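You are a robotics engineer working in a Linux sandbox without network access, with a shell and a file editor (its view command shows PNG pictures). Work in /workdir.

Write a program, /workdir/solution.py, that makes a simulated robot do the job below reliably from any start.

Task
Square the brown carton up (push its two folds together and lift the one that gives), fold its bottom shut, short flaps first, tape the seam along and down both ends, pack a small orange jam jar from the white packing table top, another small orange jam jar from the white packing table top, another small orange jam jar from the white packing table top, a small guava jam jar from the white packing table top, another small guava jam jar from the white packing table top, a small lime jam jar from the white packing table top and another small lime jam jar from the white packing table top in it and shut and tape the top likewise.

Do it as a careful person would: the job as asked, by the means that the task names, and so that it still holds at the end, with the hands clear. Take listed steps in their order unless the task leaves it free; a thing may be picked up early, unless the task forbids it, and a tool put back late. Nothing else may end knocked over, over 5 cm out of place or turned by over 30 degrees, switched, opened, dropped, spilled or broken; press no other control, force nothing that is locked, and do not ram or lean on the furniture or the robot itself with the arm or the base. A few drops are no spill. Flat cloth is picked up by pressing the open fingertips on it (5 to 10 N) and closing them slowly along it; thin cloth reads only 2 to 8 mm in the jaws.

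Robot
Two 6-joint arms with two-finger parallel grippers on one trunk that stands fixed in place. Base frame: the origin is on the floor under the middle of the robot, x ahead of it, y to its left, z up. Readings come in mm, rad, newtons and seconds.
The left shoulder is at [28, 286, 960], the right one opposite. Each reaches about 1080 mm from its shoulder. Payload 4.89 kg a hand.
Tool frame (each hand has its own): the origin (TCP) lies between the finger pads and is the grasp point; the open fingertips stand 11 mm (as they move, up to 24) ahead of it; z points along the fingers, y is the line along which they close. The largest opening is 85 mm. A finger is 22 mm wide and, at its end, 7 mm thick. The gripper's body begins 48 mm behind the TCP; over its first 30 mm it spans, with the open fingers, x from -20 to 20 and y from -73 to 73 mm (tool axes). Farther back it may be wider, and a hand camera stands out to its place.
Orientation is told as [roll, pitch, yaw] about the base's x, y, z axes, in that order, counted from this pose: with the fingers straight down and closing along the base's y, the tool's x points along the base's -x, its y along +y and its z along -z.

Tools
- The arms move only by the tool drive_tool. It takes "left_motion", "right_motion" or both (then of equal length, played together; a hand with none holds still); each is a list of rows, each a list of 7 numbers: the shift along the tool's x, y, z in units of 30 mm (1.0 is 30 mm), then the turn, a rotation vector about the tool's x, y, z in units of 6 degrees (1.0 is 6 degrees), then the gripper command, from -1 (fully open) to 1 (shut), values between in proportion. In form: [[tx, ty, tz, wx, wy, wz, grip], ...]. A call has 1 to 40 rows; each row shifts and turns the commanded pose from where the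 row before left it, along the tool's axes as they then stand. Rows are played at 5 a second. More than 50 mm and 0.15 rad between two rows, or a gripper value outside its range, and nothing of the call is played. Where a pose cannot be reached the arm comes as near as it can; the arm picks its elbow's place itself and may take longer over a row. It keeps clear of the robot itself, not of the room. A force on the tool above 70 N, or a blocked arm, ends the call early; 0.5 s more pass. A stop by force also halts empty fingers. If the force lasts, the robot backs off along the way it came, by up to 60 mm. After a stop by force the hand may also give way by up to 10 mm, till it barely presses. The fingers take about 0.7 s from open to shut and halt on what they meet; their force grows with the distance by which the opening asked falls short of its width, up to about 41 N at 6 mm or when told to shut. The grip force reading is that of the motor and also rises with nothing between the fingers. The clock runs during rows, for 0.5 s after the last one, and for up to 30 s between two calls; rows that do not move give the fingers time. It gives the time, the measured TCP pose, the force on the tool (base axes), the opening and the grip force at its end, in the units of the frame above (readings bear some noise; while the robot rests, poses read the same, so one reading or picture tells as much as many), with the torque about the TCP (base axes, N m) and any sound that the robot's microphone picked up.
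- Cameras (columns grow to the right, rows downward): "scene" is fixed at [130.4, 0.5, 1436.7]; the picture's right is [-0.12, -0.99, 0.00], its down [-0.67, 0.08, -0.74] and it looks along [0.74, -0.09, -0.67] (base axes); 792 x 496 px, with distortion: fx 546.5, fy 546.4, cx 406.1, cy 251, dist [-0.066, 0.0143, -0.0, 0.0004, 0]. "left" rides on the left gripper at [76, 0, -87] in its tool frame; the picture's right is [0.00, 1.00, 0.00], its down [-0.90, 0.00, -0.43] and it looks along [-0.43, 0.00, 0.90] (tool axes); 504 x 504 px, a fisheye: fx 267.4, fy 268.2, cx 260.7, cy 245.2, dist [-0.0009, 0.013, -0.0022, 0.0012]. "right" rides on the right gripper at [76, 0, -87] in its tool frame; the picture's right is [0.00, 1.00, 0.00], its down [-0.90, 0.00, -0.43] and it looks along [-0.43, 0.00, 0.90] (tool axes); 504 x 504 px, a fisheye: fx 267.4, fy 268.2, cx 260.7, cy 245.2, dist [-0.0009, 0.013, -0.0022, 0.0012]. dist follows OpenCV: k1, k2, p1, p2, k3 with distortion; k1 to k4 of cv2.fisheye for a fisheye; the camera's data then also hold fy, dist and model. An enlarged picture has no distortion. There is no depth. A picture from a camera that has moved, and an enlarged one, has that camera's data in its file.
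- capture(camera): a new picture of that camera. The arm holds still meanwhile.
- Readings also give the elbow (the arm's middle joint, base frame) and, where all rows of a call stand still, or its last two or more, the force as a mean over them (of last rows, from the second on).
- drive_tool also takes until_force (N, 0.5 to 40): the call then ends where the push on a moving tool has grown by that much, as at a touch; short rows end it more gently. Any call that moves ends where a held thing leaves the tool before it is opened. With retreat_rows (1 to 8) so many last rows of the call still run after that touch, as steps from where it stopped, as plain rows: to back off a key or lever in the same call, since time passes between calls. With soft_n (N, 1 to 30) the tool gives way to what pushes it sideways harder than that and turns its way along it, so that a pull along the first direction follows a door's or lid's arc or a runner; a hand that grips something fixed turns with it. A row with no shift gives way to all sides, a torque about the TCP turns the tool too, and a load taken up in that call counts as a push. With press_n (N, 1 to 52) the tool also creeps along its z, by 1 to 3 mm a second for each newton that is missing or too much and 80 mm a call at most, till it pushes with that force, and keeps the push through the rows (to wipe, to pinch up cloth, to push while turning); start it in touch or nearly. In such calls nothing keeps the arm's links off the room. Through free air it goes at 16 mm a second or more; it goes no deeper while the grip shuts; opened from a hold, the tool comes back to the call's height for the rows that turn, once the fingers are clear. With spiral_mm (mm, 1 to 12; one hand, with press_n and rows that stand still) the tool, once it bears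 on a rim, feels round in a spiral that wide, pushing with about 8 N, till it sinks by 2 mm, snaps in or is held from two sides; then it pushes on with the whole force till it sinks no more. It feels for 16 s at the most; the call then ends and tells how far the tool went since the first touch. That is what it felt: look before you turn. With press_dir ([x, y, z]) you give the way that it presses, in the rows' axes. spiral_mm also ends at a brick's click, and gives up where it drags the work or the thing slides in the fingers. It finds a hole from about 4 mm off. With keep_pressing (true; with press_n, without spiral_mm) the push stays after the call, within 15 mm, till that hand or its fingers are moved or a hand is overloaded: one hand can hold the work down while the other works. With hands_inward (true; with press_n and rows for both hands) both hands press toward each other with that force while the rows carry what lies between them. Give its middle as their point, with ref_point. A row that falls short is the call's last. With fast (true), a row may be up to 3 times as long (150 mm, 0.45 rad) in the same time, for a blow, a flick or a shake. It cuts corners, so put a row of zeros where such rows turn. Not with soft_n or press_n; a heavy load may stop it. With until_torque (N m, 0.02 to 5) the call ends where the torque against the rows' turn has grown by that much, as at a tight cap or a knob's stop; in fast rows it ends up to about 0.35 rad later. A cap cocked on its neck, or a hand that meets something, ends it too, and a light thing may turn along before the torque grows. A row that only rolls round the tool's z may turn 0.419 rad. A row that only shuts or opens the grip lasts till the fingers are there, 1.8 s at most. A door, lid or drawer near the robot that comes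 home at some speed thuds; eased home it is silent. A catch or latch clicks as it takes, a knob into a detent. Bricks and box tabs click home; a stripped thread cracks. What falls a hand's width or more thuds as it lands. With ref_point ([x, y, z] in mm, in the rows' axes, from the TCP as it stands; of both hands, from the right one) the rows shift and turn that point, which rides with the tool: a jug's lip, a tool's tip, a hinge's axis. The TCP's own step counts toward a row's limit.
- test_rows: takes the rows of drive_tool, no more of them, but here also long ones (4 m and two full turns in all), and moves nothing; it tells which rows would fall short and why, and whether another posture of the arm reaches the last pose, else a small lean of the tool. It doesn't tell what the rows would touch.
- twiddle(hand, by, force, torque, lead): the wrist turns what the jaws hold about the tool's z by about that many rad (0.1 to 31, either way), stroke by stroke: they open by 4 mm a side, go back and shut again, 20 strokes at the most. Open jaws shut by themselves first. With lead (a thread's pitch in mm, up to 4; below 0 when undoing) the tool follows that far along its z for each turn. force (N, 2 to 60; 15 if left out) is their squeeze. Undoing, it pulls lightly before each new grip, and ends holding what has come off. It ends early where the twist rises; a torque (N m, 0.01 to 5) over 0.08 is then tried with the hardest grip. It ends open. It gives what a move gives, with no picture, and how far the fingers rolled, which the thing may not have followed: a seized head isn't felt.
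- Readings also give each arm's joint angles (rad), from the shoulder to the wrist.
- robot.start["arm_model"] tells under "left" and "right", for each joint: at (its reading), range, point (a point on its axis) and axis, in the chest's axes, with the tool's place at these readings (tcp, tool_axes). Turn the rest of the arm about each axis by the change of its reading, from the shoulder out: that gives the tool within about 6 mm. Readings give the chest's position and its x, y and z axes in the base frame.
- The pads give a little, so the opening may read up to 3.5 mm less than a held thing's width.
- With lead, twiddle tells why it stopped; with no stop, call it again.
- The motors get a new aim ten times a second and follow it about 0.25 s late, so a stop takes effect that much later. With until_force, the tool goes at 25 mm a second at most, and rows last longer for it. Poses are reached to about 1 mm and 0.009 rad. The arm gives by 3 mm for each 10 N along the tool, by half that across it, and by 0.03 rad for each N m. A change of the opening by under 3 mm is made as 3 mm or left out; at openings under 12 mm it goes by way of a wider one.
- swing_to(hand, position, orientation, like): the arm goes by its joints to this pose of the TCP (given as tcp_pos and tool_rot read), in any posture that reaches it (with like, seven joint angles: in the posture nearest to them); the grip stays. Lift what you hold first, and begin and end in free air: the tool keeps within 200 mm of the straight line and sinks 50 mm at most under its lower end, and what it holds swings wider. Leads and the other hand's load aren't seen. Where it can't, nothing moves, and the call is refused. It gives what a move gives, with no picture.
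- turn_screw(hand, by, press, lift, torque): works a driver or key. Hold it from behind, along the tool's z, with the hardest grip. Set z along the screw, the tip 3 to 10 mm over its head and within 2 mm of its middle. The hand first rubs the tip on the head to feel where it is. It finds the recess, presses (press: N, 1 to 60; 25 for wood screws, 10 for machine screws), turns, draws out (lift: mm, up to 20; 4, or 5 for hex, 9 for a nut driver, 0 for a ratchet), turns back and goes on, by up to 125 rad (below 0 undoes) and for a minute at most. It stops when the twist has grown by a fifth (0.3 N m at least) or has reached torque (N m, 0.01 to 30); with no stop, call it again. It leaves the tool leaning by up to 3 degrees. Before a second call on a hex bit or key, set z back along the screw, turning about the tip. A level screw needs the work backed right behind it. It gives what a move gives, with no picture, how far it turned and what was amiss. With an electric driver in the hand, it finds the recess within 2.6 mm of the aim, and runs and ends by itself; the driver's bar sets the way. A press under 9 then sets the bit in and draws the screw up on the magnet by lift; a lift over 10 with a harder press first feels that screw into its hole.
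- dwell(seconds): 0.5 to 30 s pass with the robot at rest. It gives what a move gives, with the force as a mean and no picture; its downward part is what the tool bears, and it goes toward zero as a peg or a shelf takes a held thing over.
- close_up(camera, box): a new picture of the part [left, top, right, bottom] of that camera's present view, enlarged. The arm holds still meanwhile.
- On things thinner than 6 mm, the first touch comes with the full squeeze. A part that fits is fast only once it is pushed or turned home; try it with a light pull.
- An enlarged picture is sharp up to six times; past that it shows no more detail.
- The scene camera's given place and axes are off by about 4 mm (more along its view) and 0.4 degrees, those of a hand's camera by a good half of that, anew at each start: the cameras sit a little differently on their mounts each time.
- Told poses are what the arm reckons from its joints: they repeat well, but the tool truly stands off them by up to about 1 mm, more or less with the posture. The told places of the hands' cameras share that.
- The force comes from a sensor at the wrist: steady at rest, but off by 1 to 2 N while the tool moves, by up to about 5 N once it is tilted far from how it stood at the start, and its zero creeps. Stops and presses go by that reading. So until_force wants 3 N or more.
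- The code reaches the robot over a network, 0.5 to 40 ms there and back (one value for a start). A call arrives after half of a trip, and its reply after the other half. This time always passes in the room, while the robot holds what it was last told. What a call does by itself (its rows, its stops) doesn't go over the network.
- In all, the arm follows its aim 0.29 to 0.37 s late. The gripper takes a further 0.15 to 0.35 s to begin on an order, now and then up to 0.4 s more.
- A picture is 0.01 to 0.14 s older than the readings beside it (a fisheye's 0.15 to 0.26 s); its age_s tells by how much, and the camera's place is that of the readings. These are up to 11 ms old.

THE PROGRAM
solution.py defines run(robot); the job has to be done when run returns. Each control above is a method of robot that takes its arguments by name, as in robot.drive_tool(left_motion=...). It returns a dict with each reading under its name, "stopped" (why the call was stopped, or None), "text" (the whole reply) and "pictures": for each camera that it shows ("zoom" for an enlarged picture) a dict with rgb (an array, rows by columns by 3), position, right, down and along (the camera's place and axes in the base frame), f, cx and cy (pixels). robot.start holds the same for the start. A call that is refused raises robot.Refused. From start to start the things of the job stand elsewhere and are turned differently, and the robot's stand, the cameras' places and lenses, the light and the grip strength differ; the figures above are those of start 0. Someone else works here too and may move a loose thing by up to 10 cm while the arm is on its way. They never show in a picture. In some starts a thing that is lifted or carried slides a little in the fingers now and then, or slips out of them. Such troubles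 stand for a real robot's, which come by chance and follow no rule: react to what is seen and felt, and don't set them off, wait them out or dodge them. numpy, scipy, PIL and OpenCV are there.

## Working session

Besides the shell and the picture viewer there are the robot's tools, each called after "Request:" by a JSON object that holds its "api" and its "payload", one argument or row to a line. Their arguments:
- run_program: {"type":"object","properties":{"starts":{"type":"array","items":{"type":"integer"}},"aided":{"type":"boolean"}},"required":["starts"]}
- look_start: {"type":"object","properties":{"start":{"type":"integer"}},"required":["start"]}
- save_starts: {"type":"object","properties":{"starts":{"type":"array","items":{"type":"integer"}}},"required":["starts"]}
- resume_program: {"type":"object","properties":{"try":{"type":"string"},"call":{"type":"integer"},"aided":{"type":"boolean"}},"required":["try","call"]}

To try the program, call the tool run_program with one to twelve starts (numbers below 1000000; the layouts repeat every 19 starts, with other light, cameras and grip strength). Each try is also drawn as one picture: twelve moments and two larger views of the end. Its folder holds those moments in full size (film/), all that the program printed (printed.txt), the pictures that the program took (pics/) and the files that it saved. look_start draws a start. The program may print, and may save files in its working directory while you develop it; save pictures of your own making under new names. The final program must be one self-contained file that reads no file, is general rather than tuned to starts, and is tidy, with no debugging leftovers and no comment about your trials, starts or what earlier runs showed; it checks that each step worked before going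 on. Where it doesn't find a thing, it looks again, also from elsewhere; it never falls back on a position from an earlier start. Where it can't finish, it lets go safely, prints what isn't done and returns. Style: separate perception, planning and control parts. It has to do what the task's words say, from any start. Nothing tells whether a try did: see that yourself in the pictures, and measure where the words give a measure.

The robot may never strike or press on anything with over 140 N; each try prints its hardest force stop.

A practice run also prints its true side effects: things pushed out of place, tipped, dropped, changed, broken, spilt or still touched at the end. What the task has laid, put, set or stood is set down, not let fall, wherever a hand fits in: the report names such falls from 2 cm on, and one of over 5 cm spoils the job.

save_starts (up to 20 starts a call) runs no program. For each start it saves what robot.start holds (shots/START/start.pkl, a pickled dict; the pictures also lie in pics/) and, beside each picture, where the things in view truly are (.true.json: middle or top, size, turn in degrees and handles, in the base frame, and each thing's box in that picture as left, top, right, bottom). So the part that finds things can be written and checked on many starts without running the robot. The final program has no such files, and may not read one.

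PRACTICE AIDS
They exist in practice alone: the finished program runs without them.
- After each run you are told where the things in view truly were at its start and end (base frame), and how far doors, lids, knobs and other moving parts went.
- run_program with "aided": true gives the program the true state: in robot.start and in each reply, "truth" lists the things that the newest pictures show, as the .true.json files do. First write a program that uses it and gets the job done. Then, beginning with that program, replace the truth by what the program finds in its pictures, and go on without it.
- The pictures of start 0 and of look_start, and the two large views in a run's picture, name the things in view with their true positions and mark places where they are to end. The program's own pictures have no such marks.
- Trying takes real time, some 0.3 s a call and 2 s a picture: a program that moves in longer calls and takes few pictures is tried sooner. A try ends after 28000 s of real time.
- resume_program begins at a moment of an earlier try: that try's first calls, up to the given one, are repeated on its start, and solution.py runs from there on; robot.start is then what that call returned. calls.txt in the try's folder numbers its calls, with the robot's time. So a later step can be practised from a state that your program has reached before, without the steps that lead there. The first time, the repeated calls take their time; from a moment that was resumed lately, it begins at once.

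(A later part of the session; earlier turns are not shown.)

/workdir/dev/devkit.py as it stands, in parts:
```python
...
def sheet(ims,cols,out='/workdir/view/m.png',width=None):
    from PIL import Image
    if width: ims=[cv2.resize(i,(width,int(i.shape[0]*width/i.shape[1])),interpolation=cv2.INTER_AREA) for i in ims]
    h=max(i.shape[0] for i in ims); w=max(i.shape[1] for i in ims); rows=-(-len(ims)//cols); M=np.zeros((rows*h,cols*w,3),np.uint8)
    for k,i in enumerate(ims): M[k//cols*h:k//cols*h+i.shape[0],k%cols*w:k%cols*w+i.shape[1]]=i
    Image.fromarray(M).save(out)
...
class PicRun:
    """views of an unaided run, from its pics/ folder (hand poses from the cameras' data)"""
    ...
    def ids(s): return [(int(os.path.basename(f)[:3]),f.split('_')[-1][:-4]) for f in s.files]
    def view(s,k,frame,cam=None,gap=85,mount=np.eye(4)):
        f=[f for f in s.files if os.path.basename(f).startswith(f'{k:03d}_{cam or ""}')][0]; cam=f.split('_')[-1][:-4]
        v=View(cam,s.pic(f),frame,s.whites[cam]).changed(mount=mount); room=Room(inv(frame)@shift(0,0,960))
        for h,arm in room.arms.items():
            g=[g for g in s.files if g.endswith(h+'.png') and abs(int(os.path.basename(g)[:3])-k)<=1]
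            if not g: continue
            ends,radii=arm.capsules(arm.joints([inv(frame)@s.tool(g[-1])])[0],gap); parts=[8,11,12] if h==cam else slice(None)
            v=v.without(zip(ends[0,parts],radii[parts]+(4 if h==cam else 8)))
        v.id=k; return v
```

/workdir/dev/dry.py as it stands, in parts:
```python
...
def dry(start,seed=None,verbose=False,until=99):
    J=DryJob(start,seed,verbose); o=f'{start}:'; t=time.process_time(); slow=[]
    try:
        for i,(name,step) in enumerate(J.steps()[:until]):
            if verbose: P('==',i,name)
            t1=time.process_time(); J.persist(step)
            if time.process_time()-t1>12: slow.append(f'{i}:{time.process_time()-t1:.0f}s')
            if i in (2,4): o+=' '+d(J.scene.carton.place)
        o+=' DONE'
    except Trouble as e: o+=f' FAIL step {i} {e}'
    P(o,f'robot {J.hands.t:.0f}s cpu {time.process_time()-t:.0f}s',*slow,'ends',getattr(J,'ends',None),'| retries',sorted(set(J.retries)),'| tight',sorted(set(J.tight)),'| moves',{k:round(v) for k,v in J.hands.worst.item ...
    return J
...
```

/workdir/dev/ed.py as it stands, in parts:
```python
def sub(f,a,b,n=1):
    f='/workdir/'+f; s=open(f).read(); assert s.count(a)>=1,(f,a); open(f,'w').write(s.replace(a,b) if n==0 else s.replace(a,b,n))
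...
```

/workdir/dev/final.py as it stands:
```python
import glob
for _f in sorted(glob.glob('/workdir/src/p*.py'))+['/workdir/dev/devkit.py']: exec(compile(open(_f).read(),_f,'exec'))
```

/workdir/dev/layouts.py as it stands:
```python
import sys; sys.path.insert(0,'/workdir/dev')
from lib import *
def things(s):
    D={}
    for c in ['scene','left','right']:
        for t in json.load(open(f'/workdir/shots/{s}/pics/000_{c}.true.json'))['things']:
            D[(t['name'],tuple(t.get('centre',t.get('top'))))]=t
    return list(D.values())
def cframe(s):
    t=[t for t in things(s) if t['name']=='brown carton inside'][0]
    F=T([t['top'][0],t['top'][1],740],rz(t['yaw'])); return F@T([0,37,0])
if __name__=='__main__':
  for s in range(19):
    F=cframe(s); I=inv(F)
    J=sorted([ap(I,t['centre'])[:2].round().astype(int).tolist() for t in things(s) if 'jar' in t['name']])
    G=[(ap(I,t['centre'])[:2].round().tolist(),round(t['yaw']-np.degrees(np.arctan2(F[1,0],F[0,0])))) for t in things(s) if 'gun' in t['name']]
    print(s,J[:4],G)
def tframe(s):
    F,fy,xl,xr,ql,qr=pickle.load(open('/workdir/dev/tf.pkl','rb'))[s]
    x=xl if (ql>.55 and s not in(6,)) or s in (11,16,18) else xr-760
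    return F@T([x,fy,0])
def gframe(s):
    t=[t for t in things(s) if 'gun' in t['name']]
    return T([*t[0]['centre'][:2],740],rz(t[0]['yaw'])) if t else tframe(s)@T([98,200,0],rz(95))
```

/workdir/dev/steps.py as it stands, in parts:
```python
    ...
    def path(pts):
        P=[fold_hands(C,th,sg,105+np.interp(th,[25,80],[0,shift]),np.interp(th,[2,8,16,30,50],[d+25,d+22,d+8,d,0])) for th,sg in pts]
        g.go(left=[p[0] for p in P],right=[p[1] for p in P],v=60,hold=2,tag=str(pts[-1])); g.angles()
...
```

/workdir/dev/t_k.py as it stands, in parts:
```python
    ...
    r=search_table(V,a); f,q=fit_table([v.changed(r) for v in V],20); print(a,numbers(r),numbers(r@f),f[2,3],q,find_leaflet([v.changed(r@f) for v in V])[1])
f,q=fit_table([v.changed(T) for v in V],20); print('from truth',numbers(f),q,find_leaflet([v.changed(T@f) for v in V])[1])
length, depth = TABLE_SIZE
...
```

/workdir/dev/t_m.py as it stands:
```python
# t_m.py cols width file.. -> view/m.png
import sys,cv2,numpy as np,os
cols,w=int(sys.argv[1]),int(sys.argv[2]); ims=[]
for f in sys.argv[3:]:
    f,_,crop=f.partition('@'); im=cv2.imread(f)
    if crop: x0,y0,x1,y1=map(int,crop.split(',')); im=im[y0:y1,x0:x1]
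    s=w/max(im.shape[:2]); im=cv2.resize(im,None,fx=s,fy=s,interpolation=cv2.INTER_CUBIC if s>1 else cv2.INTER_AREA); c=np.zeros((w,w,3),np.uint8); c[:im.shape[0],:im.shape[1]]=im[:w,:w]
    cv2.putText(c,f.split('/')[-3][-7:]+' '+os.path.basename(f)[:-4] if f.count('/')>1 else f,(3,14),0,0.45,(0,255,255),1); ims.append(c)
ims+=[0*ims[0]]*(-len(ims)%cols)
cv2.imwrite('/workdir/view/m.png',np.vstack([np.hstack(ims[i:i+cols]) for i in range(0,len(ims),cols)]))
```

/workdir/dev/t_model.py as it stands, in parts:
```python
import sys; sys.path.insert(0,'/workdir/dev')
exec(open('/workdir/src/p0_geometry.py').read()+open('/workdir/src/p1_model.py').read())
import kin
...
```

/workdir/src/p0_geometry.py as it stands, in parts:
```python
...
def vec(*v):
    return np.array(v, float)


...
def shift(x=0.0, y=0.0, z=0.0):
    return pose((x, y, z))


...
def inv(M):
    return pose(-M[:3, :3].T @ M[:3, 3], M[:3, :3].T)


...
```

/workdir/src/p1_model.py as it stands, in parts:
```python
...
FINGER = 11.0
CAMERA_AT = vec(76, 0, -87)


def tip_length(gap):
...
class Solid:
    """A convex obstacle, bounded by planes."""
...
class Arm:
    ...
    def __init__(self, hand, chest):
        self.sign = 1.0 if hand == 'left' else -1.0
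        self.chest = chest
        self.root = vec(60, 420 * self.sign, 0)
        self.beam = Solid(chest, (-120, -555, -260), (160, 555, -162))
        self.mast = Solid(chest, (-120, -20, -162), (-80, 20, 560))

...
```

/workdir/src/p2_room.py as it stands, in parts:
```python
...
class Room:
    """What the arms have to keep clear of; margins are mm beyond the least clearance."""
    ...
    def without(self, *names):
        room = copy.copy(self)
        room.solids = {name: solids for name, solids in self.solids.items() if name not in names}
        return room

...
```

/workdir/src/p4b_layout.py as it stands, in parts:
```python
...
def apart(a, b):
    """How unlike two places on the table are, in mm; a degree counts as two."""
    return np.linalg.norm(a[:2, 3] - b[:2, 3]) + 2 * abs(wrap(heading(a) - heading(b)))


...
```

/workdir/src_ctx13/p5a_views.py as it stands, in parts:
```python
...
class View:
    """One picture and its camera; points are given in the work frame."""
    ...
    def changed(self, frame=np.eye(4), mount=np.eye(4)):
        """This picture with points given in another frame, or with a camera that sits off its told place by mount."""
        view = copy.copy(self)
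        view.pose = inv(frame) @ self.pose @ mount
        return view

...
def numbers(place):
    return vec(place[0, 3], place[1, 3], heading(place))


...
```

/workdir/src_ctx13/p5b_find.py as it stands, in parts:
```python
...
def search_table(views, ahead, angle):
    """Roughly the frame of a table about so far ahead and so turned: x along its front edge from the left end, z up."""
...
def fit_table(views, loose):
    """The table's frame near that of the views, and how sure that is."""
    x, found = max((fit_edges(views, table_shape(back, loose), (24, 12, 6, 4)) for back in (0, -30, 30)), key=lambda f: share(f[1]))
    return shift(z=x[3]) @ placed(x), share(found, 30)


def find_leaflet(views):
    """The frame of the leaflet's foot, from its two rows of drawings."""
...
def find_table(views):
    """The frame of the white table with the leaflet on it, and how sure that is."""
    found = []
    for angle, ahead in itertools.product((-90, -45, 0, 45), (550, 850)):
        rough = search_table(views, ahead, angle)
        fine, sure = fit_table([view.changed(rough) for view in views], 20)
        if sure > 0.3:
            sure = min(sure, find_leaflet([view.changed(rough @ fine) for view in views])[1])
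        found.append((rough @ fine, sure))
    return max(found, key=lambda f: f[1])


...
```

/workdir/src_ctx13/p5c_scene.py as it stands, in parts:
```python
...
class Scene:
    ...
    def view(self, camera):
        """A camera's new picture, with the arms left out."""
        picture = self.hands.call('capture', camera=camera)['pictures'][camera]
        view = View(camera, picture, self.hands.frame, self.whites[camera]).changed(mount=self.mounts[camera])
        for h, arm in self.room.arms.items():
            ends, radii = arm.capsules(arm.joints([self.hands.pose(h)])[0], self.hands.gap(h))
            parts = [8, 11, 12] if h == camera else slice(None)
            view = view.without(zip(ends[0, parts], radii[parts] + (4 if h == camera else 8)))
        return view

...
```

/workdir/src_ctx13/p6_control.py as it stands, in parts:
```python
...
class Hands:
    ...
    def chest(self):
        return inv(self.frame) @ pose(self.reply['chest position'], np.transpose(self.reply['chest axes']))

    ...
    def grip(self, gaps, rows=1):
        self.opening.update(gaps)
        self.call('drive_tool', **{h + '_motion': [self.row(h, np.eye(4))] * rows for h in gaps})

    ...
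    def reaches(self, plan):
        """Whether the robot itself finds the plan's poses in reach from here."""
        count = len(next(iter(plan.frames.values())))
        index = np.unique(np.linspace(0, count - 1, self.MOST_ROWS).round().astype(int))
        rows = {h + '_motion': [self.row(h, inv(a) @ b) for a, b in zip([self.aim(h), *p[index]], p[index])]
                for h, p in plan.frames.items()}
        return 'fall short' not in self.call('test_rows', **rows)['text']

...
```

View /workdir/view/m.png

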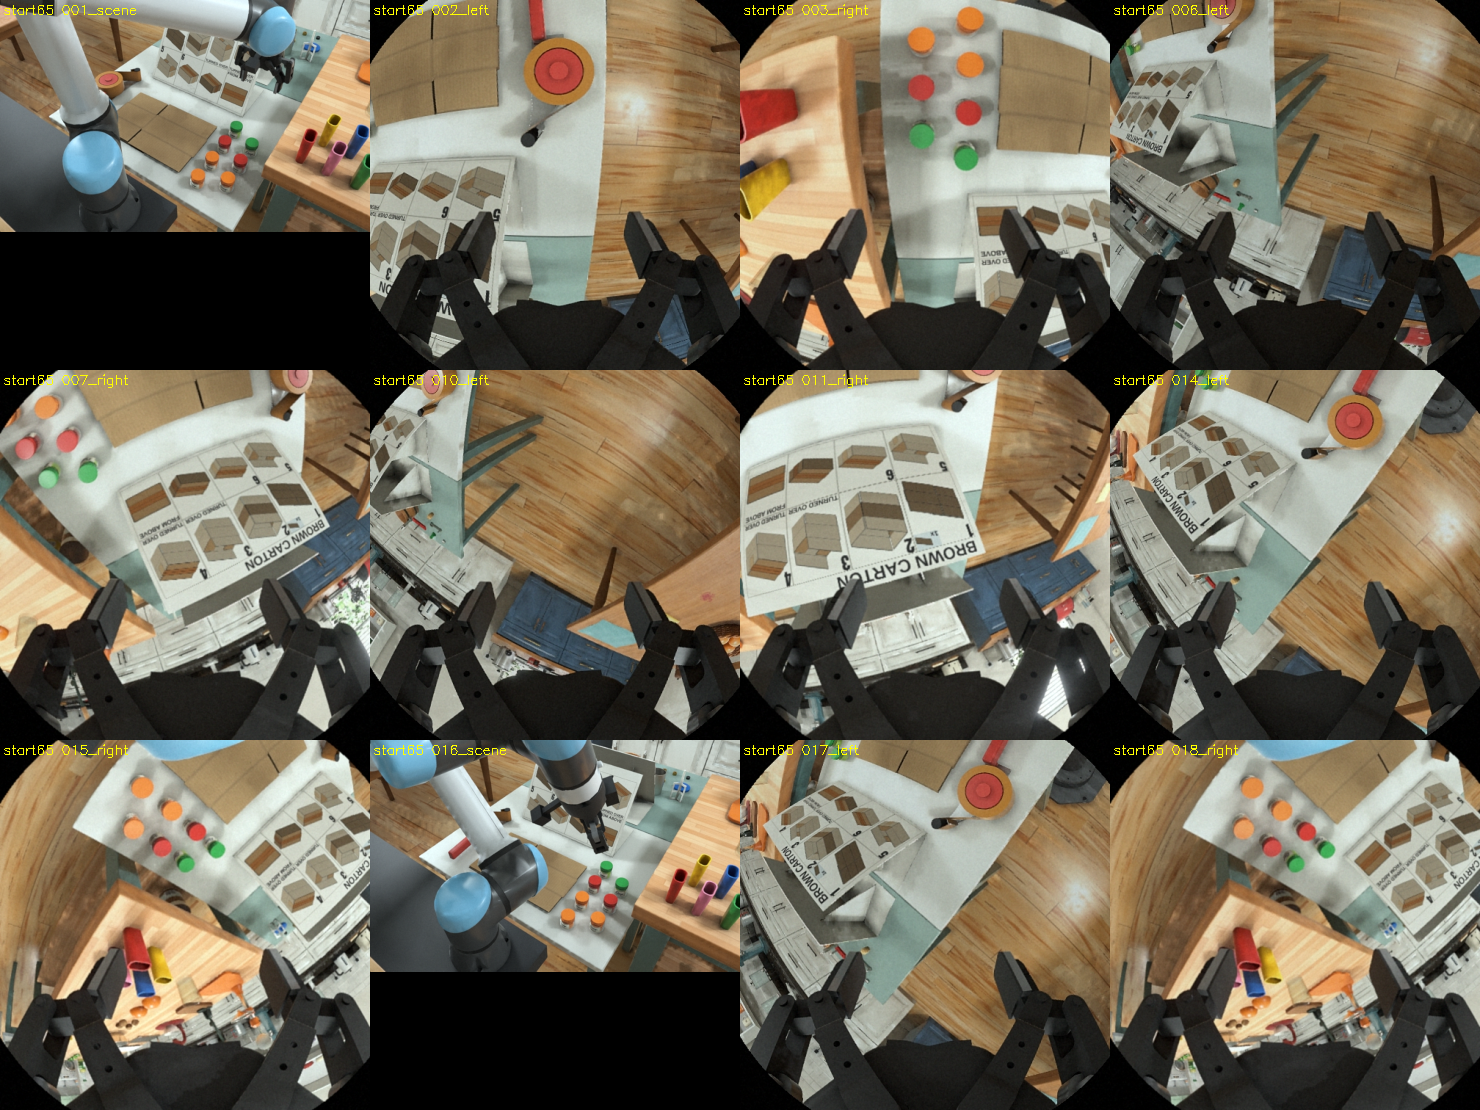

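```bash
cd /workdir && export OMP_NUM_THREADS=1 OPENBLAS_NUM_THREADS=1 && cat > dev/t_tab.py <<'E'
import sys,time; sys.path.insert(0,'/workdir/dev')
from final import *
P=builtins.print
F0=shift(z=740)
for run in sys.argv[1:]:
    R=PicRun(run); ids=R.ids(); ids=[i for i in ids if i[0]>0]; T=inv(F0)@LY.tframe(R.start%19)
    V=[R.view(k,F0,c) for k,c in ids[:5]]; P(run,'true',numbers(T))
    for angle, ahead in itertools.product((-90, -45, 0, 45), (550, 850)):
        rough = search_table(V, ahead, angle)
        fine, sure = fit_table([view.changed(rough) for view in V], 20)
        lf=find_leaflet([view.changed(rough @ fine) for view in V])
        P(angle,ahead,numbers(inv(T)@rough),numbers(inv(T)@rough@fine),f'z{(rough@fine)[2,3]:.0f} {sure:.2f} leaf {lf[1]:.2f}',numbers(lf[0]))
    fine, sure = fit_table([view.changed(T) for view in V], 20); lf=find_leaflet([view.changed(T @ fine) for view in V]); P('from truth',numbers(fine),sure,lf[1],numbers(lf[0]))
    pal=np.array([(0,0,0),(255,255,255),(150,100,50),(255,140,0),(255,0,0),(0,200,0),(90,90,160),(60,60,60)],np.uint8)
    sheet([v.rgb.astype(np.uint8) for v in V]+[pal[v.kinds%8] for v in V],5,width=300)
E
rm -f view/m.png; python dev/t_tab.py 057_start65; sed -n 1,135p src/p5a_views.py
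```

```text
057_start65 true [207.  70. -90.]
-90 550 [-498.    73.   -28.8] [-537.7   62.7  -32.2] z-21 0.40 leaf 0.41 [479.  407.   -2.4]
-90 850 [-12.6 304.3  -0.5] [  5.5 302.2  -0. ] z1 0.60 leaf 0.12 [460.1 292.9 -11. ]
-45 550 [ 660.4 -164.6   73.1] [ 697.8 -183.2   74.9] z-0 0.39 leaf 0.15 [367.8 475.5   2.7]
-45 850 [500.9 -14.1  36.1] [491.4  -6.5  34.7] z-7 0.23 leaf 0.24 [250.9 326.5 -17.9]
0 550 [ 728.3 -117.2   84.4] [ 762.1 -112.8   89.8] z3 0.56 leaf 0.25 [389.6 455.6  13.6]
0 850 [665.4 -13.8  62.8] [633.8  -0.4  62.3] z7 0.29 leaf 0.09 [483.4 289.9   8.2]
45 550 [858.3  23.9 105.1] [894.2  37.3 104.8] z2 0.35 leaf 0.29 [268.7 264.5  -8.1]
45 850 [833.4 304.9 106.4] [834.8 301.6 105.3] z-7 0.30 leaf 0.14 [311.9 423.5  15.8]
from truth [ 3.2 20.5 -0.3] 0.625 1.2631602914389801 [379.4 382.1   1.2]


# ----------------------------------------------------------------------------
# Perception: pictures, and fitting a model's edges to them
# ----------------------------------------------------------------------------

HIDDEN, WHITE, BROWN, ORANGE, RED, GREEN, PLAIN = range(7)


def tints(rgb):
    """Red over green and green over blue, as logarithms: they hardly change with the brightness."""
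    return -np.diff(np.log(rgb + 4.0), axis=-1)


def white_tint(picture):
    """The tint that white things have in this camera."""
    rgb = cv2.blur(picture['rgb'], (3, 3))[::3, ::3].reshape(-1, 3)
    rgb = rgb[rgb.max(1) < 250]
    bright = tints(rgb[rgb.min(1) > np.percentile(rgb.min(1), 70)])
    white = np.median(bright[np.argsort(np.linalg.norm(bright, axis=1))[:len(bright) // 20]], 0)
    for _ in range(4):
        white = np.median(bright[np.linalg.norm(bright - white, axis=1) < 0.07], 0)
    return white


class View:
    """One picture and its camera; points are given in the work frame."""

    def __init__(self, camera, picture, frame, white):
        axes = np.c_[picture['right'], picture['down'], picture['along']]
        self.camera, self.pose = camera, inv(frame) @ pose(picture['position'], axes)
        self.focal, self.centre = vec(picture['f'], picture.get('fy', picture['f'])), vec(picture['cx'], picture['cy'])
        self.fisheye, self.dist = picture.get('model') == 'fisheye', picture.get('dist', np.zeros(5))
        self.rgb = cv2.GaussianBlur(picture['rgb'].astype(np.float32), (0, 0), 0.7)
        self.white, tint = white, tints(self.rgb) - white
        depth, hue = np.linalg.norm(tint, axis=-1), np.degrees(np.arctan2(tint[..., 1], tint[..., 0]))
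        self.kinds = np.select([self.rgb.max(-1) < 35,
                                (depth < 0.12) & (self.rgb.min(-1) > 65),
                                (depth > 0.3) & (hue > 110) & (hue < 175),
                                (depth > 0.35) & (hue > -20) & (hue < 19),
                                (tint[..., 0] > 0.33) & (hue > 19) & (hue < 75),
                                (depth > 0.14) & (hue > 25) & (hue < 80)], [PLAIN, WHITE, GREEN, RED, ORANGE, BROWN], PLAIN)
        if self.fisheye:
            rows, columns = np.indices(self.kinds.shape)
            self.kinds[np.hypot(columns - self.centre[0], rows - self.centre[1]) > 1.08 * self.focal[0]] = HIDDEN

    @property
    def place(self):
        return self.pose[:3, 3]

    def changed(self, frame=np.eye(4), mount=np.eye(4)):
        """This picture with points given in another frame, or with a camera that sits off its told place by mount."""
        view = copy.copy(self)
        view.pose = inv(frame) @ self.pose @ mount
        return view

    def project(self, points):
        p, k = apply(inv(self.pose), points), self.dist
        radius = np.hypot(p[..., 0], p[..., 1]) + 1e-9
        angle = np.arctan2(radius, p[..., 2])
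        if self.fisheye:
            bent = angle * np.polyval([k[3], k[2], k[1], k[0], 1], angle ** 2)
        else:
            bent = np.tan(np.minimum(angle, 1.0))
            bent = bent * np.polyval([k[4], k[1], k[0], 1], bent ** 2)
        return self.centre + self.focal * p[..., :2] * (bent / radius)[..., None]

    def close_to(self, points):
        """Whether these points are near enough to show small things well."""
        return np.linalg.norm(points - self.place, axis=-1) < 2.2 * self.focal[0]

    def rays(self, pixels):
        flat = (np.asarray(pixels, float) - self.centre) / self.focal
        bent = np.linalg.norm(flat, axis=-1, keepdims=True) + 1e-9
        angles = np.linspace(0, 1.5 if self.fisheye else 1.0, 600)
        table = self.project(apply(self.pose, np.c_[np.sin(angles), 0 * angles, np.cos(angles)]))
        angle = np.interp(bent, (table[:, 0] - self.centre[0]) / self.focal[0], angles)
        return np.concatenate([flat / bent * np.sin(angle), np.cos(angle)], -1) @ self.pose[:3, :3].T

    def kind(self, pixels):
        """The kind of colour at these pixels."""
        column, row = np.moveaxis(np.rint(pixels).astype(int), -1, 0)
        inside = (column >= 0) & (row >= 0) & (column < self.kinds.shape[1]) & (row < self.kinds.shape[0])
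        return np.where(inside, self.kinds[row * inside, column * inside], HIDDEN)

    def colours(self, pixels):
        flat = np.float32(pixels).reshape(len(pixels), -1, 2)
        return cv2.remap(self.rgb, flat, None, cv2.INTER_LINEAR).reshape(*pixels.shape[:-1], 3)

    def tints_at(self, pixels):
        """The tints at those of the pixels that are in view."""
        return tints(self.colours(pixels))[self.kind(pixels) != HIDDEN] - self.white

    def without(self, capsules=(), boxes=(), level=0.0):
        """This picture less the parts in which these capsules and boxes hide the plane at this level."""
        rays = self.rays(np.stack(np.indices(self.kinds.shape)[::-1], -1)[2::4, 2::4])
        ends = self.place + rays * (level - self.place[2]) / np.minimum(rays[..., 2:], -0.05)
        met = covered(boxes, self.place, ends, 1.0)
        for (a, b), radius in capsules:
            met |= segment_gap(self.place, ends, a, b) < radius
        view = copy.copy(self)
        view.kinds = np.where(cv2.resize(np.uint8(met), self.kinds.shape[::-1], interpolation=cv2.INTER_NEAREST), HIDDEN, self.kinds)
        return view


def grid(*axes):
    return np.array(list(itertools.product(*[np.atleast_1d(a) for a in axes])), float)


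def placed(x):
    return pose((x[0], x[1], 0), rz(x[2]))


def numbers(place):
    return vec(place[0, 3], place[1, 3], heading(place))


def colour_score(views, probes, places):
    """How well the colours suit a thing at each place (x, y, angle); a probe is points and a mark for each kind."""
    c, s, total = cos(places[:, 2:]), sin(places[:, 2:]), 0
    for points, marks in probes:
        x, y, z = points.T
        moved = np.stack([places[:, :1] + c * x - s * y, places[:, 1:2] + s * x + c * y, z + 0 * c], -1)
        table = np.array([marks.get(kind, 0.0) for kind in range(PLAIN + 1)])
        kinds = np.array([view.kind(view.project(moved)) for view in views])
        total = total + (table[kinds].sum(0) / np.maximum((kinds != HIDDEN).sum(0), 1)).mean(1)
    return total


def search(score, centre, spread, count):
    """The place round centre with the highest score: a random search that closes in on its best finds."""
    chance, spread = np.random.default_rng(0), vec(*spread)
    places = centre + spread * chance.uniform(-1, 1, (count, 3))
    for scale in (0.15, 0.08, 0.04, 0.02, 0):
        off = (np.abs(places - centre) / spread).max(1)
```

View /workdir/view/m.png

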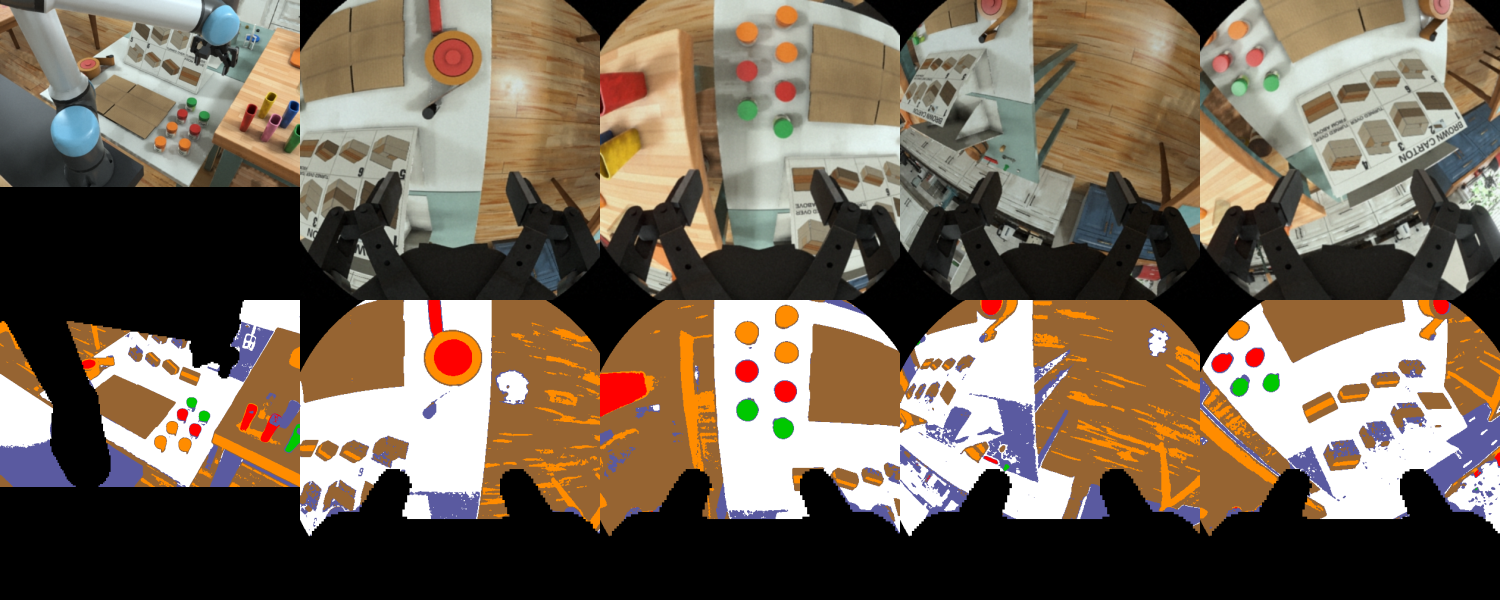

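```bash
cd /workdir && export OMP_NUM_THREADS=1 OPENBLAS_NUM_THREADS=1 && sed -n 135,265p src/p5a_views.py
```

```text
        off = (np.abs(places - centre) / spread).max(1)
        best = places[np.argsort(0.02 * off + (off > 1.2) - score(places))[:40]]
        places = np.vstack([best, np.repeat(best, 15, 0) + scale * spread * chance.normal(size=(600, 3))])
    return best[0]


def search_place(views, probes, centre, spread, count=2500):
    return search(functools.partial(colour_score, views, probes), centre, spread, count)


def line(a, b, step=10.0, margin=4.0):
    """A straight edge as short pieces, each a pair of points."""
    a, b = np.asarray(a, float), np.asarray(b, float)
    length = np.linalg.norm(b - a)
    at = np.linspace(margin, length - margin, max(2, int(round(length / step))))[:, None, None] + [[-0.5], [0.5]]
    return a + at * (b - a) / length


def circle(centre, radius, count=36):
    angles = np.linspace(0, 360, count, endpoint=False)[:, None] + [-1, 1]
    return vec(*centre) + radius * np.stack([cos(angles), sin(angles), 0 * angles], -1)


def box_edges(half, step=16.0):
    """The edges of a box round the origin, but for very short ones."""
    corners = grid(*[(-h, h) for h in half])
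    return np.concatenate([line(a, b, step) for a, b in itertools.combinations(corners, 2)
                           if (a != b).sum() == 1 and np.linalg.norm(a - b) > step])


def covered(boxes, eye, points, length=np.inf):
    """Whether the rays from eye through these points meet a box (a frame and half sizes) within length times that way."""
    met = np.zeros(points.shape[:-1], bool)
    for frame, half in boxes:
        start = apply(inv(frame), eye)
        way = apply(inv(frame), points) - start + 1e-9
        low, high = (-np.array(half) - start) / way, (np.array(half) - start) / way
        met |= np.minimum(low, high).max(-1).clip(0) < np.maximum(low, high).min(-1).clip(None, length)
    return met


def on_outline(boxes, pieces, eye):
    """Which pieces of the boxes' edges lie on their common outline, seen from eye."""
    middle = pieces.mean(1)
    aside = unit(np.cross(middle - eye, pieces[:, 1] - pieces[:, 0]) + 1e-9)
    far, near, next_, beyond = covered(boxes, eye, middle + vec(-6, -0.7, 0.7, 6)[:, None, None] * aside)
    return (near & ~next_ & ~beyond) | (next_ & ~near & ~far)


def find_edges(view, pieces, reach):
    """The strongest colour step across each piece, within reach pixels: its place, normal and strength."""
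    ends = view.project(pieces)
    middle, along = ends.mean(1), unit(ends[:, 1] - ends[:, 0] + 1e-9)
    normal = along[:, ::-1] * (1, -1)
    offsets = np.arange(-reach - 1, reach + 1.01, 0.5)
    across = middle[:, None] + offsets[:, None] * normal[:, None]
    colours = view.colours(across[:, :, None] + np.arange(-2, 3)[:, None] * along[:, None, None]).mean(2)
    step = (colours[:, 4:] - colours[:, :-4]) / (colours.mean(1, keepdims=True) + 12)
    grey = step.mean(-1)
    strength = np.hypot(grey, 2 * np.linalg.norm(step - grey[..., None], axis=-1))
    peaks = np.where((strength[:, 1:-1] >= strength[:, 2:]) & (strength[:, 1:-1] >= strength[:, :-2]), strength[:, 1:-1], 0)
    best = 1 + np.argmax(np.sqrt(peaks) * np.exp(-0.5 * (offsets[3:-3] / reach) ** 2), 1)
    low, peak, high = (strength[np.arange(len(best)), best + k] for k in (-1, 0, 1))
    found = offsets[best + 2] + np.clip(0.25 * (low - high) / np.minimum(low - 2 * peak + high, -1e-6), -0.25, 0.25)
    in_view = (view.kind(across[:, ::2]) != HIDDEN).all(1)
    return middle + found[:, None] * normal, normal, np.where(in_view, peak * peaks.any(1), -1)


@dataclasses.dataclass
class Shape:
    """Edges that depend on some numbers x, which lie within about spread of start.

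    pieces(x) gives the edges; shown(x, eye) tells which of their pieces show from there."""

    start: np.ndarray
    spread: np.ndarray
    pieces: object
    shown: object = lambda x, eye: True


def nudge(x):
    """A small motion, from three lengths and three angles."""
    return pose(x[:3], Rotation.from_rotvec(np.radians(x[3:])).as_matrix())


def fit_edges(views, shape, reaches, moved=lambda view, x: view):
    """Fit a shape's numbers so that its edges lie on those of the pictures; moved lets them shift the cameras too.

    Returns the numbers and, for each picture and piece, 1 if it was found, 0 if not and nan if it is not in view."""
    start, spread = np.array(shape.start, float), np.array(shape.spread, float)
    x = start.copy()
    for reach in reaches:
        pieces = shape.pieces(x)
        pixels, normal, strength = map(np.array, zip(*[find_edges(moved(view, x), pieces, reach) for view in views]))
        shown = np.array([shape.shown(x, view.place) & (s >= 0) for view, s in zip(views, strength)])
        weight = shown * np.clip((strength - 0.03) / 0.1, 0, 1)

        def misses(x):
            middles = shape.pieces(x).mean(1)
            return (([moved(view, x).project(middles) for view in views] - pixels) * normal).sum(-1)

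        miss = misses(x)
        slope = np.stack([(misses(x + 0.01 * d) - miss).ravel() * 100 for d in np.diag(spread)], 1)
        for scale in (reach / 2, reach / 4, reach / 6):
            w = (weight / (1 + (miss / max(scale, 0.6)) ** 2) ** 2).ravel()
            x -= spread * np.linalg.solve(slope.T * w @ slope + np.eye(len(x)), slope.T * w @ miss.ravel() + (x - start) / spread)
            miss = misses(x)
    return x, np.where(shown, (np.abs(miss) < 1.5) & (weight > 0.1), np.nan)


def fit_mounts(views, shapes):
    """How each camera sits off its told place, so that all pictures agree on where these shapes are."""
    cameras, cuts = sorted({view.camera for view in views}), np.cumsum([len(shape.start) for shape in shapes])

    def parts(x):
        return zip(shapes, np.split(x, cuts))

    def mount(camera, x):
        return nudge(x[cuts[-1]:].reshape(-1, 6)[cameras.index(camera)])

    whole = Shape(np.concatenate([shape.start for shape in shapes] + [np.zeros(6 * len(cameras))]),
                  np.concatenate([shape.spread for shape in shapes] + [(2, 2, 4, 0.25, 0.25, 0.25)] * len(cameras)),
                  lambda x: np.concatenate([shape.pieces(part) for shape, part in parts(x)]),
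                  lambda x, eye: np.concatenate([shape.shown(part, eye) for shape, part in parts(x)]))
    x, _ = fit_edges(views, whole, (8, 5, 3, 2), lambda view, x: view.changed(mount=mount(view.camera, x)))
    return {camera: mount(camera, x) for camera in cameras}


def share(found, least=10):
    """The share of the pieces in view that were found; 0 if there are too few to tell."""
    return float(np.nansum(found) / max(np.isfinite(found).sum(), 2 * least))
```

```bash
cd /workdir && export OMP_NUM_THREADS=1 OPENBLAS_NUM_THREADS=1 && python - <<'E'
import sys; sys.path.insert(0,'dev')
from ed import *
sub('src/p1_model.py','''CAMERA_AT = vec(76, 0, -87)
''','''CAMERA_AT = vec(76, 0, -87)
BEAM_AT, BEAM_HALF = shift(20, 0, -211), vec(140, 555, 49)        # the beam that bears the arms, from the chest
''')
sub('src/p1_model.py','''Solid(chest, (-120, -555, -260), (160, 555, -162))''','''Solid(chest @ BEAM_AT, -BEAM_HALF, BEAM_HALF)''')
sub('src/p5c_scene.py','''        """A camera's new picture, with the arms left out."""''','''        """A camera's new picture, with the robot left out."""''')
sub('src/p5c_scene.py','''        view = View(camera, picture, self.hands.frame, self.whites[camera]).changed(mount=self.mounts[camera])
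''','''        view = View(camera, picture, self.hands.frame, self.whites[camera]).changed(mount=self.mounts[camera])
        view = view.without(boxes=[(self.room.chest @ BEAM_AT, BEAM_HALF + 3)])
''')
sub('dev/devkit.py','''room=Room(inv(frame)@shift(0,0,960))
        for h,arm''','''room=Room(inv(frame)@shift(0,0,960)); v=v.without(boxes=[(room.chest@BEAM_AT,BEAM_HALF+3)])
        for h,arm''')
E
cat > dev/t_tab2.py <<'E'
import sys,time; sys.path.insert(0,'/workdir/dev')
from final import *
P=builtins.print
F0=shift(z=740)
for run in sys.argv[1:]:
    R=PicRun(run); ids=R.ids(); ids=[i for i in ids if i[0]>0]; T=inv(F0)@LY.tframe(R.start%19); t=time.process_time()
    V=[R.view(k,F0,c) for k,c in ids[:5]]; out=[]; wrong=0
    for angle, ahead in itertools.product((-90, -45, 0, 45), (550, 850)):
        rough = search_table(V, ahead, angle)
        fine, sure = fit_table([view.changed(rough) for view in V], 20)
        lf=find_leaflet([view.changed(rough @ fine) for view in V])[1] if sure>.3 else 0
        if apart(T,rough@fine)<50: out.append(f'{apart(rough,rough@fine):.0f}:{sure:.2f}/{lf:.2f}')
        else: wrong=max(wrong,min(sure,lf))
    P(run,R.start%19,*out,f'| wrong {wrong:.2f}',f'{time.process_time()-t:.0f}s',flush=True)
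E
(python dev/t_tab2.py $(ls runs | grep '^057') > /tmp/a.txt 2>&1 &) ; python dev/t_tab2.py $(ls runs | grep '^053') > /tmp/b.txt 2>&1; sleep 20; cat /tmp/a.txt /tmp/b.txt
```

```text
057_start57 0 19:0.86/1.30 | wrong 0.39 11s
057_start58 1 8:0.69/0.96 9:0.70/0.95 | wrong 0.40 11s
057_start61 4 22:0.63/1.41 22:0.62/1.41 | wrong 0.40 11s
057_start62 5 14:0.78/1.35 16:0.78/1.35 | wrong 0.43 11s
057_start64 7 15:0.71/1.45 11:0.71/1.45 | wrong 0.38 12s
057_start65 8 8:0.65/1.26 | wrong 0.38 11s
057_start68 11 24:0.69/1.32 17:0.65/1.26 | wrong 0.39 11s
057_start70 13 29:0.87/1.04 | wrong 0.40 11s
057_start73 16 21:0.74/1.14 | wrong 0.34 12s
057_start75 18 14:0.64/1.25 | wrong 0.31 11s
053_start21 2 46:0.63/1.28 30:0.63/1.28 | wrong 0.27 11s
053_start22 3 25:0.83/1.24 21:0.83/1.24 | wrong 0.33 11s
053_start25 6 2:0.74/1.48 | wrong 0.60 11s
053_start28 9 51:0.49/1.45 | wrong 0.32 10s
053_start29 10 17:0.83/1.52 22:0.83/1.51 | wrong 0.39 11s
053_start31 12 23:0.84/1.37 12:0.84/1.37 | wrong 0.37 11s
053_start33 14 33:0.59/1.41 4:0.55/1.40 | wrong 0.40 11s
053_start34 15 5:0.60/1.36 17:0.59/1.36 | wrong 0.20 11s
053_start36 17 16:0.89/1.43 | wrong 0.58 12s
```

```bash
cd /workdir && export OMP_NUM_THREADS=1 OPENBLAS_NUM_THREADS=1 && python - <<'E'
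import sys; sys.path.insert(0,'dev')
from ed import *
sub('src/p5b_find.py','''            sure = min(sure, find_leaflet([view.changed(rough @ fine) for view in views])[1])
''','''            sure *= min(find_leaflet([view.changed(rough @ fine) for view in views])[1], 1.15)
''')
E
grep -n "" runs/057_start73/calls.txt | awk '{print $2,$4}' | tail -75 | tr '\n' ';' | sed 's/drive_tool/d/g; s/capture/c/g; s/test_rows/t/g'; echo; ls runs/057_start73/pics | grep png | tail -32 | tr '\n' ' '; ls runs/057_start73/film | tr '\n' ' '; cat runs/057_start73/printed.txt | cut -c1-200
```

```text
704.5 d;706.4 d;708.8 d;713.0 d;715.2 d;715.2 c;715.3 c;717.9 d;717.9 c;721.7 d;721.7 t;725.1 d;729.8 d;731.1 d;733.4 d;733.5 t;736.8 d;741.7 d;745.2 d;746.9 d;749.7 d;749.7 c;752.1 d;755.1 d;757.3 d;757.3 c;757.4 c;760.0 d;760.0 t;763.3 d;768.0 d;769.3 d;771.7 d;771.7 t;775.0 d;780.0 d;783.5 d;785.2 d;787.0 d;787.0 c;791.8 d;794.0 d;794.1 c;794.2 c;796.8 d;796.8 t;800.1 d;804.8 d;806.2 d;808.5 d;808.5 t;811.9 d;816.8 d;820.3 d;822.0 d;823.8 d;823.8 c;828.6 d;830.8 d;830.8 c;830.9 c;833.5 d;833.5 t;836.8 d;841.5 d;842.9 d;845.2 d;845.2 t;848.6 d;853.5 d;857.0 d;858.7 d;860.5 d;860.5 c;865.3 d;
301_right.png 304_right.png 313_left.png 314_right.png 322_right.png 325_right.png 334_left.png 335_right.png 343_right.png 346_right.png 355_left.png 356_right.png 363_right.png 367_left.png 368_right.png 369_scene.png 375_left.png 390_left.png 393_left.png 403_left.png 404_right.png 406_left.png 420_left.png 424_left.png 425_right.png 439_left.png 442_left.png 443_right.png 456_left.png 460_left.png 461_right.png 474_left.png 00_0s.png 01_56s.png 02_88s.png 03_139s.png 04_186s.png 05_236s.png 06_327s.png 07_374s.png 08_515s.png 09_673s.png 10_747s.png 11_865s.png Trying again, as the left hand has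 lost what it held.
Trying again, as there is no room to take the gun.
Trying again, as there is no room to take the gun.
Trying again, as there is no room to take the gun.
Given up, as there is no room to take the gun. Not done: fold the top shut and tape it; leave the tape gun in its place.
```

```bash
cd /workdir && rm -f view/m.png; python dev/t_m.py 4 370 runs/057_start73/pics/{390_left,393_left,403_left,404_right,406_left,420_left}.png runs/057_start73/film/{10_747s,11_865s}.png; awk '{print $1,$2,$4}' runs/057_start73/calls.txt | sed -n '335,366p' | tr '\n' ';' | sed 's/drive_tool/d/g; s/capture/c/g; s/test_rows/t/g'
```

```text
335 650.9 d;336 652.6 d;337 655.7 d;338 655.8 c;339 660.0 d;340 660.0 t;341 663.3 d;342 670.2 d;343 671.5 d;344 673.2 d;345 675.2 d;346 675.2 t;347 678.5 d;348 686.1 d;349 689.6 d;350 691.3 d;351 693.2 d;352 693.2 c;353 697.9 d;354 697.9 t;355 697.9 c;356 699.0 d;357 700.1 d;358 702.8 d;359 704.5 d;360 706.4 d;361 708.8 d;362 713.0 d;363 715.2 d;364 715.2 c;365 715.3 c;366 717.9 d;
```

View /workdir/view/m.png

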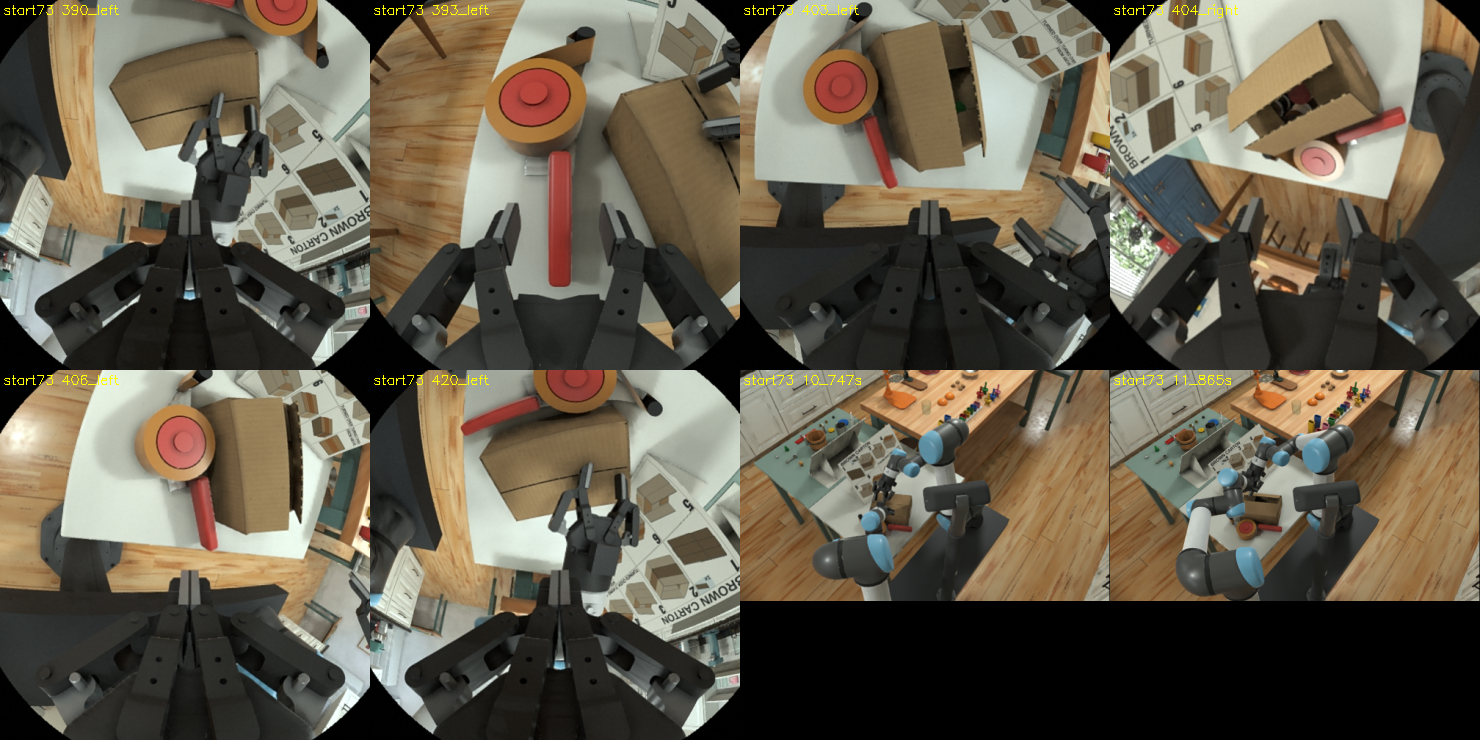

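```bash
cd /workdir && ls runs/057_start70/pics | grep png | sed 's/.png//; s/_left/l/; s/_right/r/; s/_scene/s/' | tr '\n' ' '; cat dev/t_tape.py | head -30; sed -n 205,222p dev/devkit.py | cut -c1-260
```

```text
000l 000r 000s 001s 002l 003r 007l 008r 011l 012r 015l 016r 027l 028r 029s 036l 037r 041l 042r 043s 061l 062r 067l 068s 079l 080r 083l 084r 085s 092l 109l 112l 122l 147l 152l 154l 155r 157l 158r 161l 162r 176l 179l 189l 211l 217l 219l 220r 222l 223r 225l 226r 240l 243l 253l 276l 281l 283l 284r 286l 287r 290l 291r 305l 308l 317l 341l 346l 348l 349r 351l 352r 356l 357r 358s 366l 367r 370l 371r 372s 380l 381r 384l 385r 386s 391l 392r 395l 396r 397s 402l 403r 406r 417l 418r 425r 428r 437l 438r 446r 449r 458l 459r 466r 469r 479l 480r 487r 491r 500l 501r 509r 512r 521l 522r 529r 532r 542l 543r 550r 553l 554r 555s 561l 576l 579l 588l 610l 615l 617l 618r 621l 622r from final import *
ims=[]
for a in sys.argv[1:]:
  d,k=a.split(':'); k=int(k); V=[load_view(d,k-1),load_view(d,k)]; e,loose,ids,T=pickle.load(open(rundir(d)+f'/c_{k:03d}.pkl','rb')); c,q=find_carton(V,Carton(**e),loose)
  for v in V:
    s=np.arange(-50,290,1.); P=[]
    for si in s:
        p,n=seam_point(si); p=p-ROLLER_RADIUS*n
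        if si>SEAM_TOP+LONG: p=vec(LONG/2+CARD,5.75-(si-SEAM_TOP-LONG))
        P.append([(p[0],y,p[1]) for y in np.arange(-70,70,1.)])
    P=apply(c.top,np.array(P)).transpose(1,0,2); px=v.project(P); im=v.colours(px); im[v.kind(px)==HIDDEN]=0; t=tints(im)-v.white
    ims.append(cv2.resize(np.vstack([np.clip(im*1.2,0,255),np.clip(np.repeat(t.sum(-1,keepdims=True),3,-1)*170,0,255)]).astype(np.uint8),None,fx=1.4,fy=1.1))
    builtins.print(a,v.camera,'tape',np.round(np.median(t[55:85,90:270].reshape(-1,2),0),2).tolist(),'card',np.round(np.median(np.r_[t[10:35,90:270],t[105:130,90:270]].reshape(-1,2),0),2).tolist())
sheet(ims,3)
    out=[]; names=[plan.strokes[0][0]]+[n for n,p,_ in plan.strokes[1:] for _ in range(max(map(len,p.values())))]
    for h,P in plan.frames.items():
        A=room.arms[h]; q,b=A.joints(P if place is None else place@P); e,r=A.capsules(q,plan.gaps[h],plan.held.get(h,())); r=r+room.padding(r)
        pts=e[:,:,:1]+room.ALONG*(e[:,:,1:]-e[:,:,:1])
        for i,s in enumerate(room.solids[name]):
            d=(s.distance(pts).min(-1)-r)[:,4:]; k=np.unravel_index(d.argmin(),d.shape); out.append((d.min(),f'{h[0]} {name}{i} {names[k[0]]}:{k[0]} {CAPS[k[1]+4]} {d.min():.0f}'))
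    return min(out)[1]

_fj,_st,_fl=find_jar_in_hand,shows_tape,fit_lid
def find_jar_in_hand(view,tool,grip):
    g,q=_fj(view,tool,grip); d=inv(grip)@g; log(f'   jar in hand v{getattr(view,"id",0)} q{q:.2f}',d[:3,3],np.degrees(rotvec(d[:3,:3]))); return g,q
def shows_tape(views,top):
    r=_st(views,top); log(f'   tape v{views[-1].id}',r,' '.join('-' if np.isnan(c) else f'{c*100:.0f}' for c in tape_contrast(views,top))); return r

def room_of(run,k):
    m=load_view(run,k).meta; room=Room(inv(m['frame'])@shift(0,0,960)); sc=Scene.__new__(Scene); sc.room=room
    sc.update(leaflet=m['leaflet'],gun=m['gun'],jars=m['jars'],carton=Carton(**m['carton'])); return room,sc,m
def pair_why(room,plan,q,place=None):
```

```bash
cd /workdir && rm -f view/m.png; python dev/t_m.py 4 370 runs/057_start70/pics/{154_left,155_right,157_left,158_right,161_left,162_right,225_left,226_right,290_left,291_right,351_left,352_right}.png
```

```text
(no output)
```

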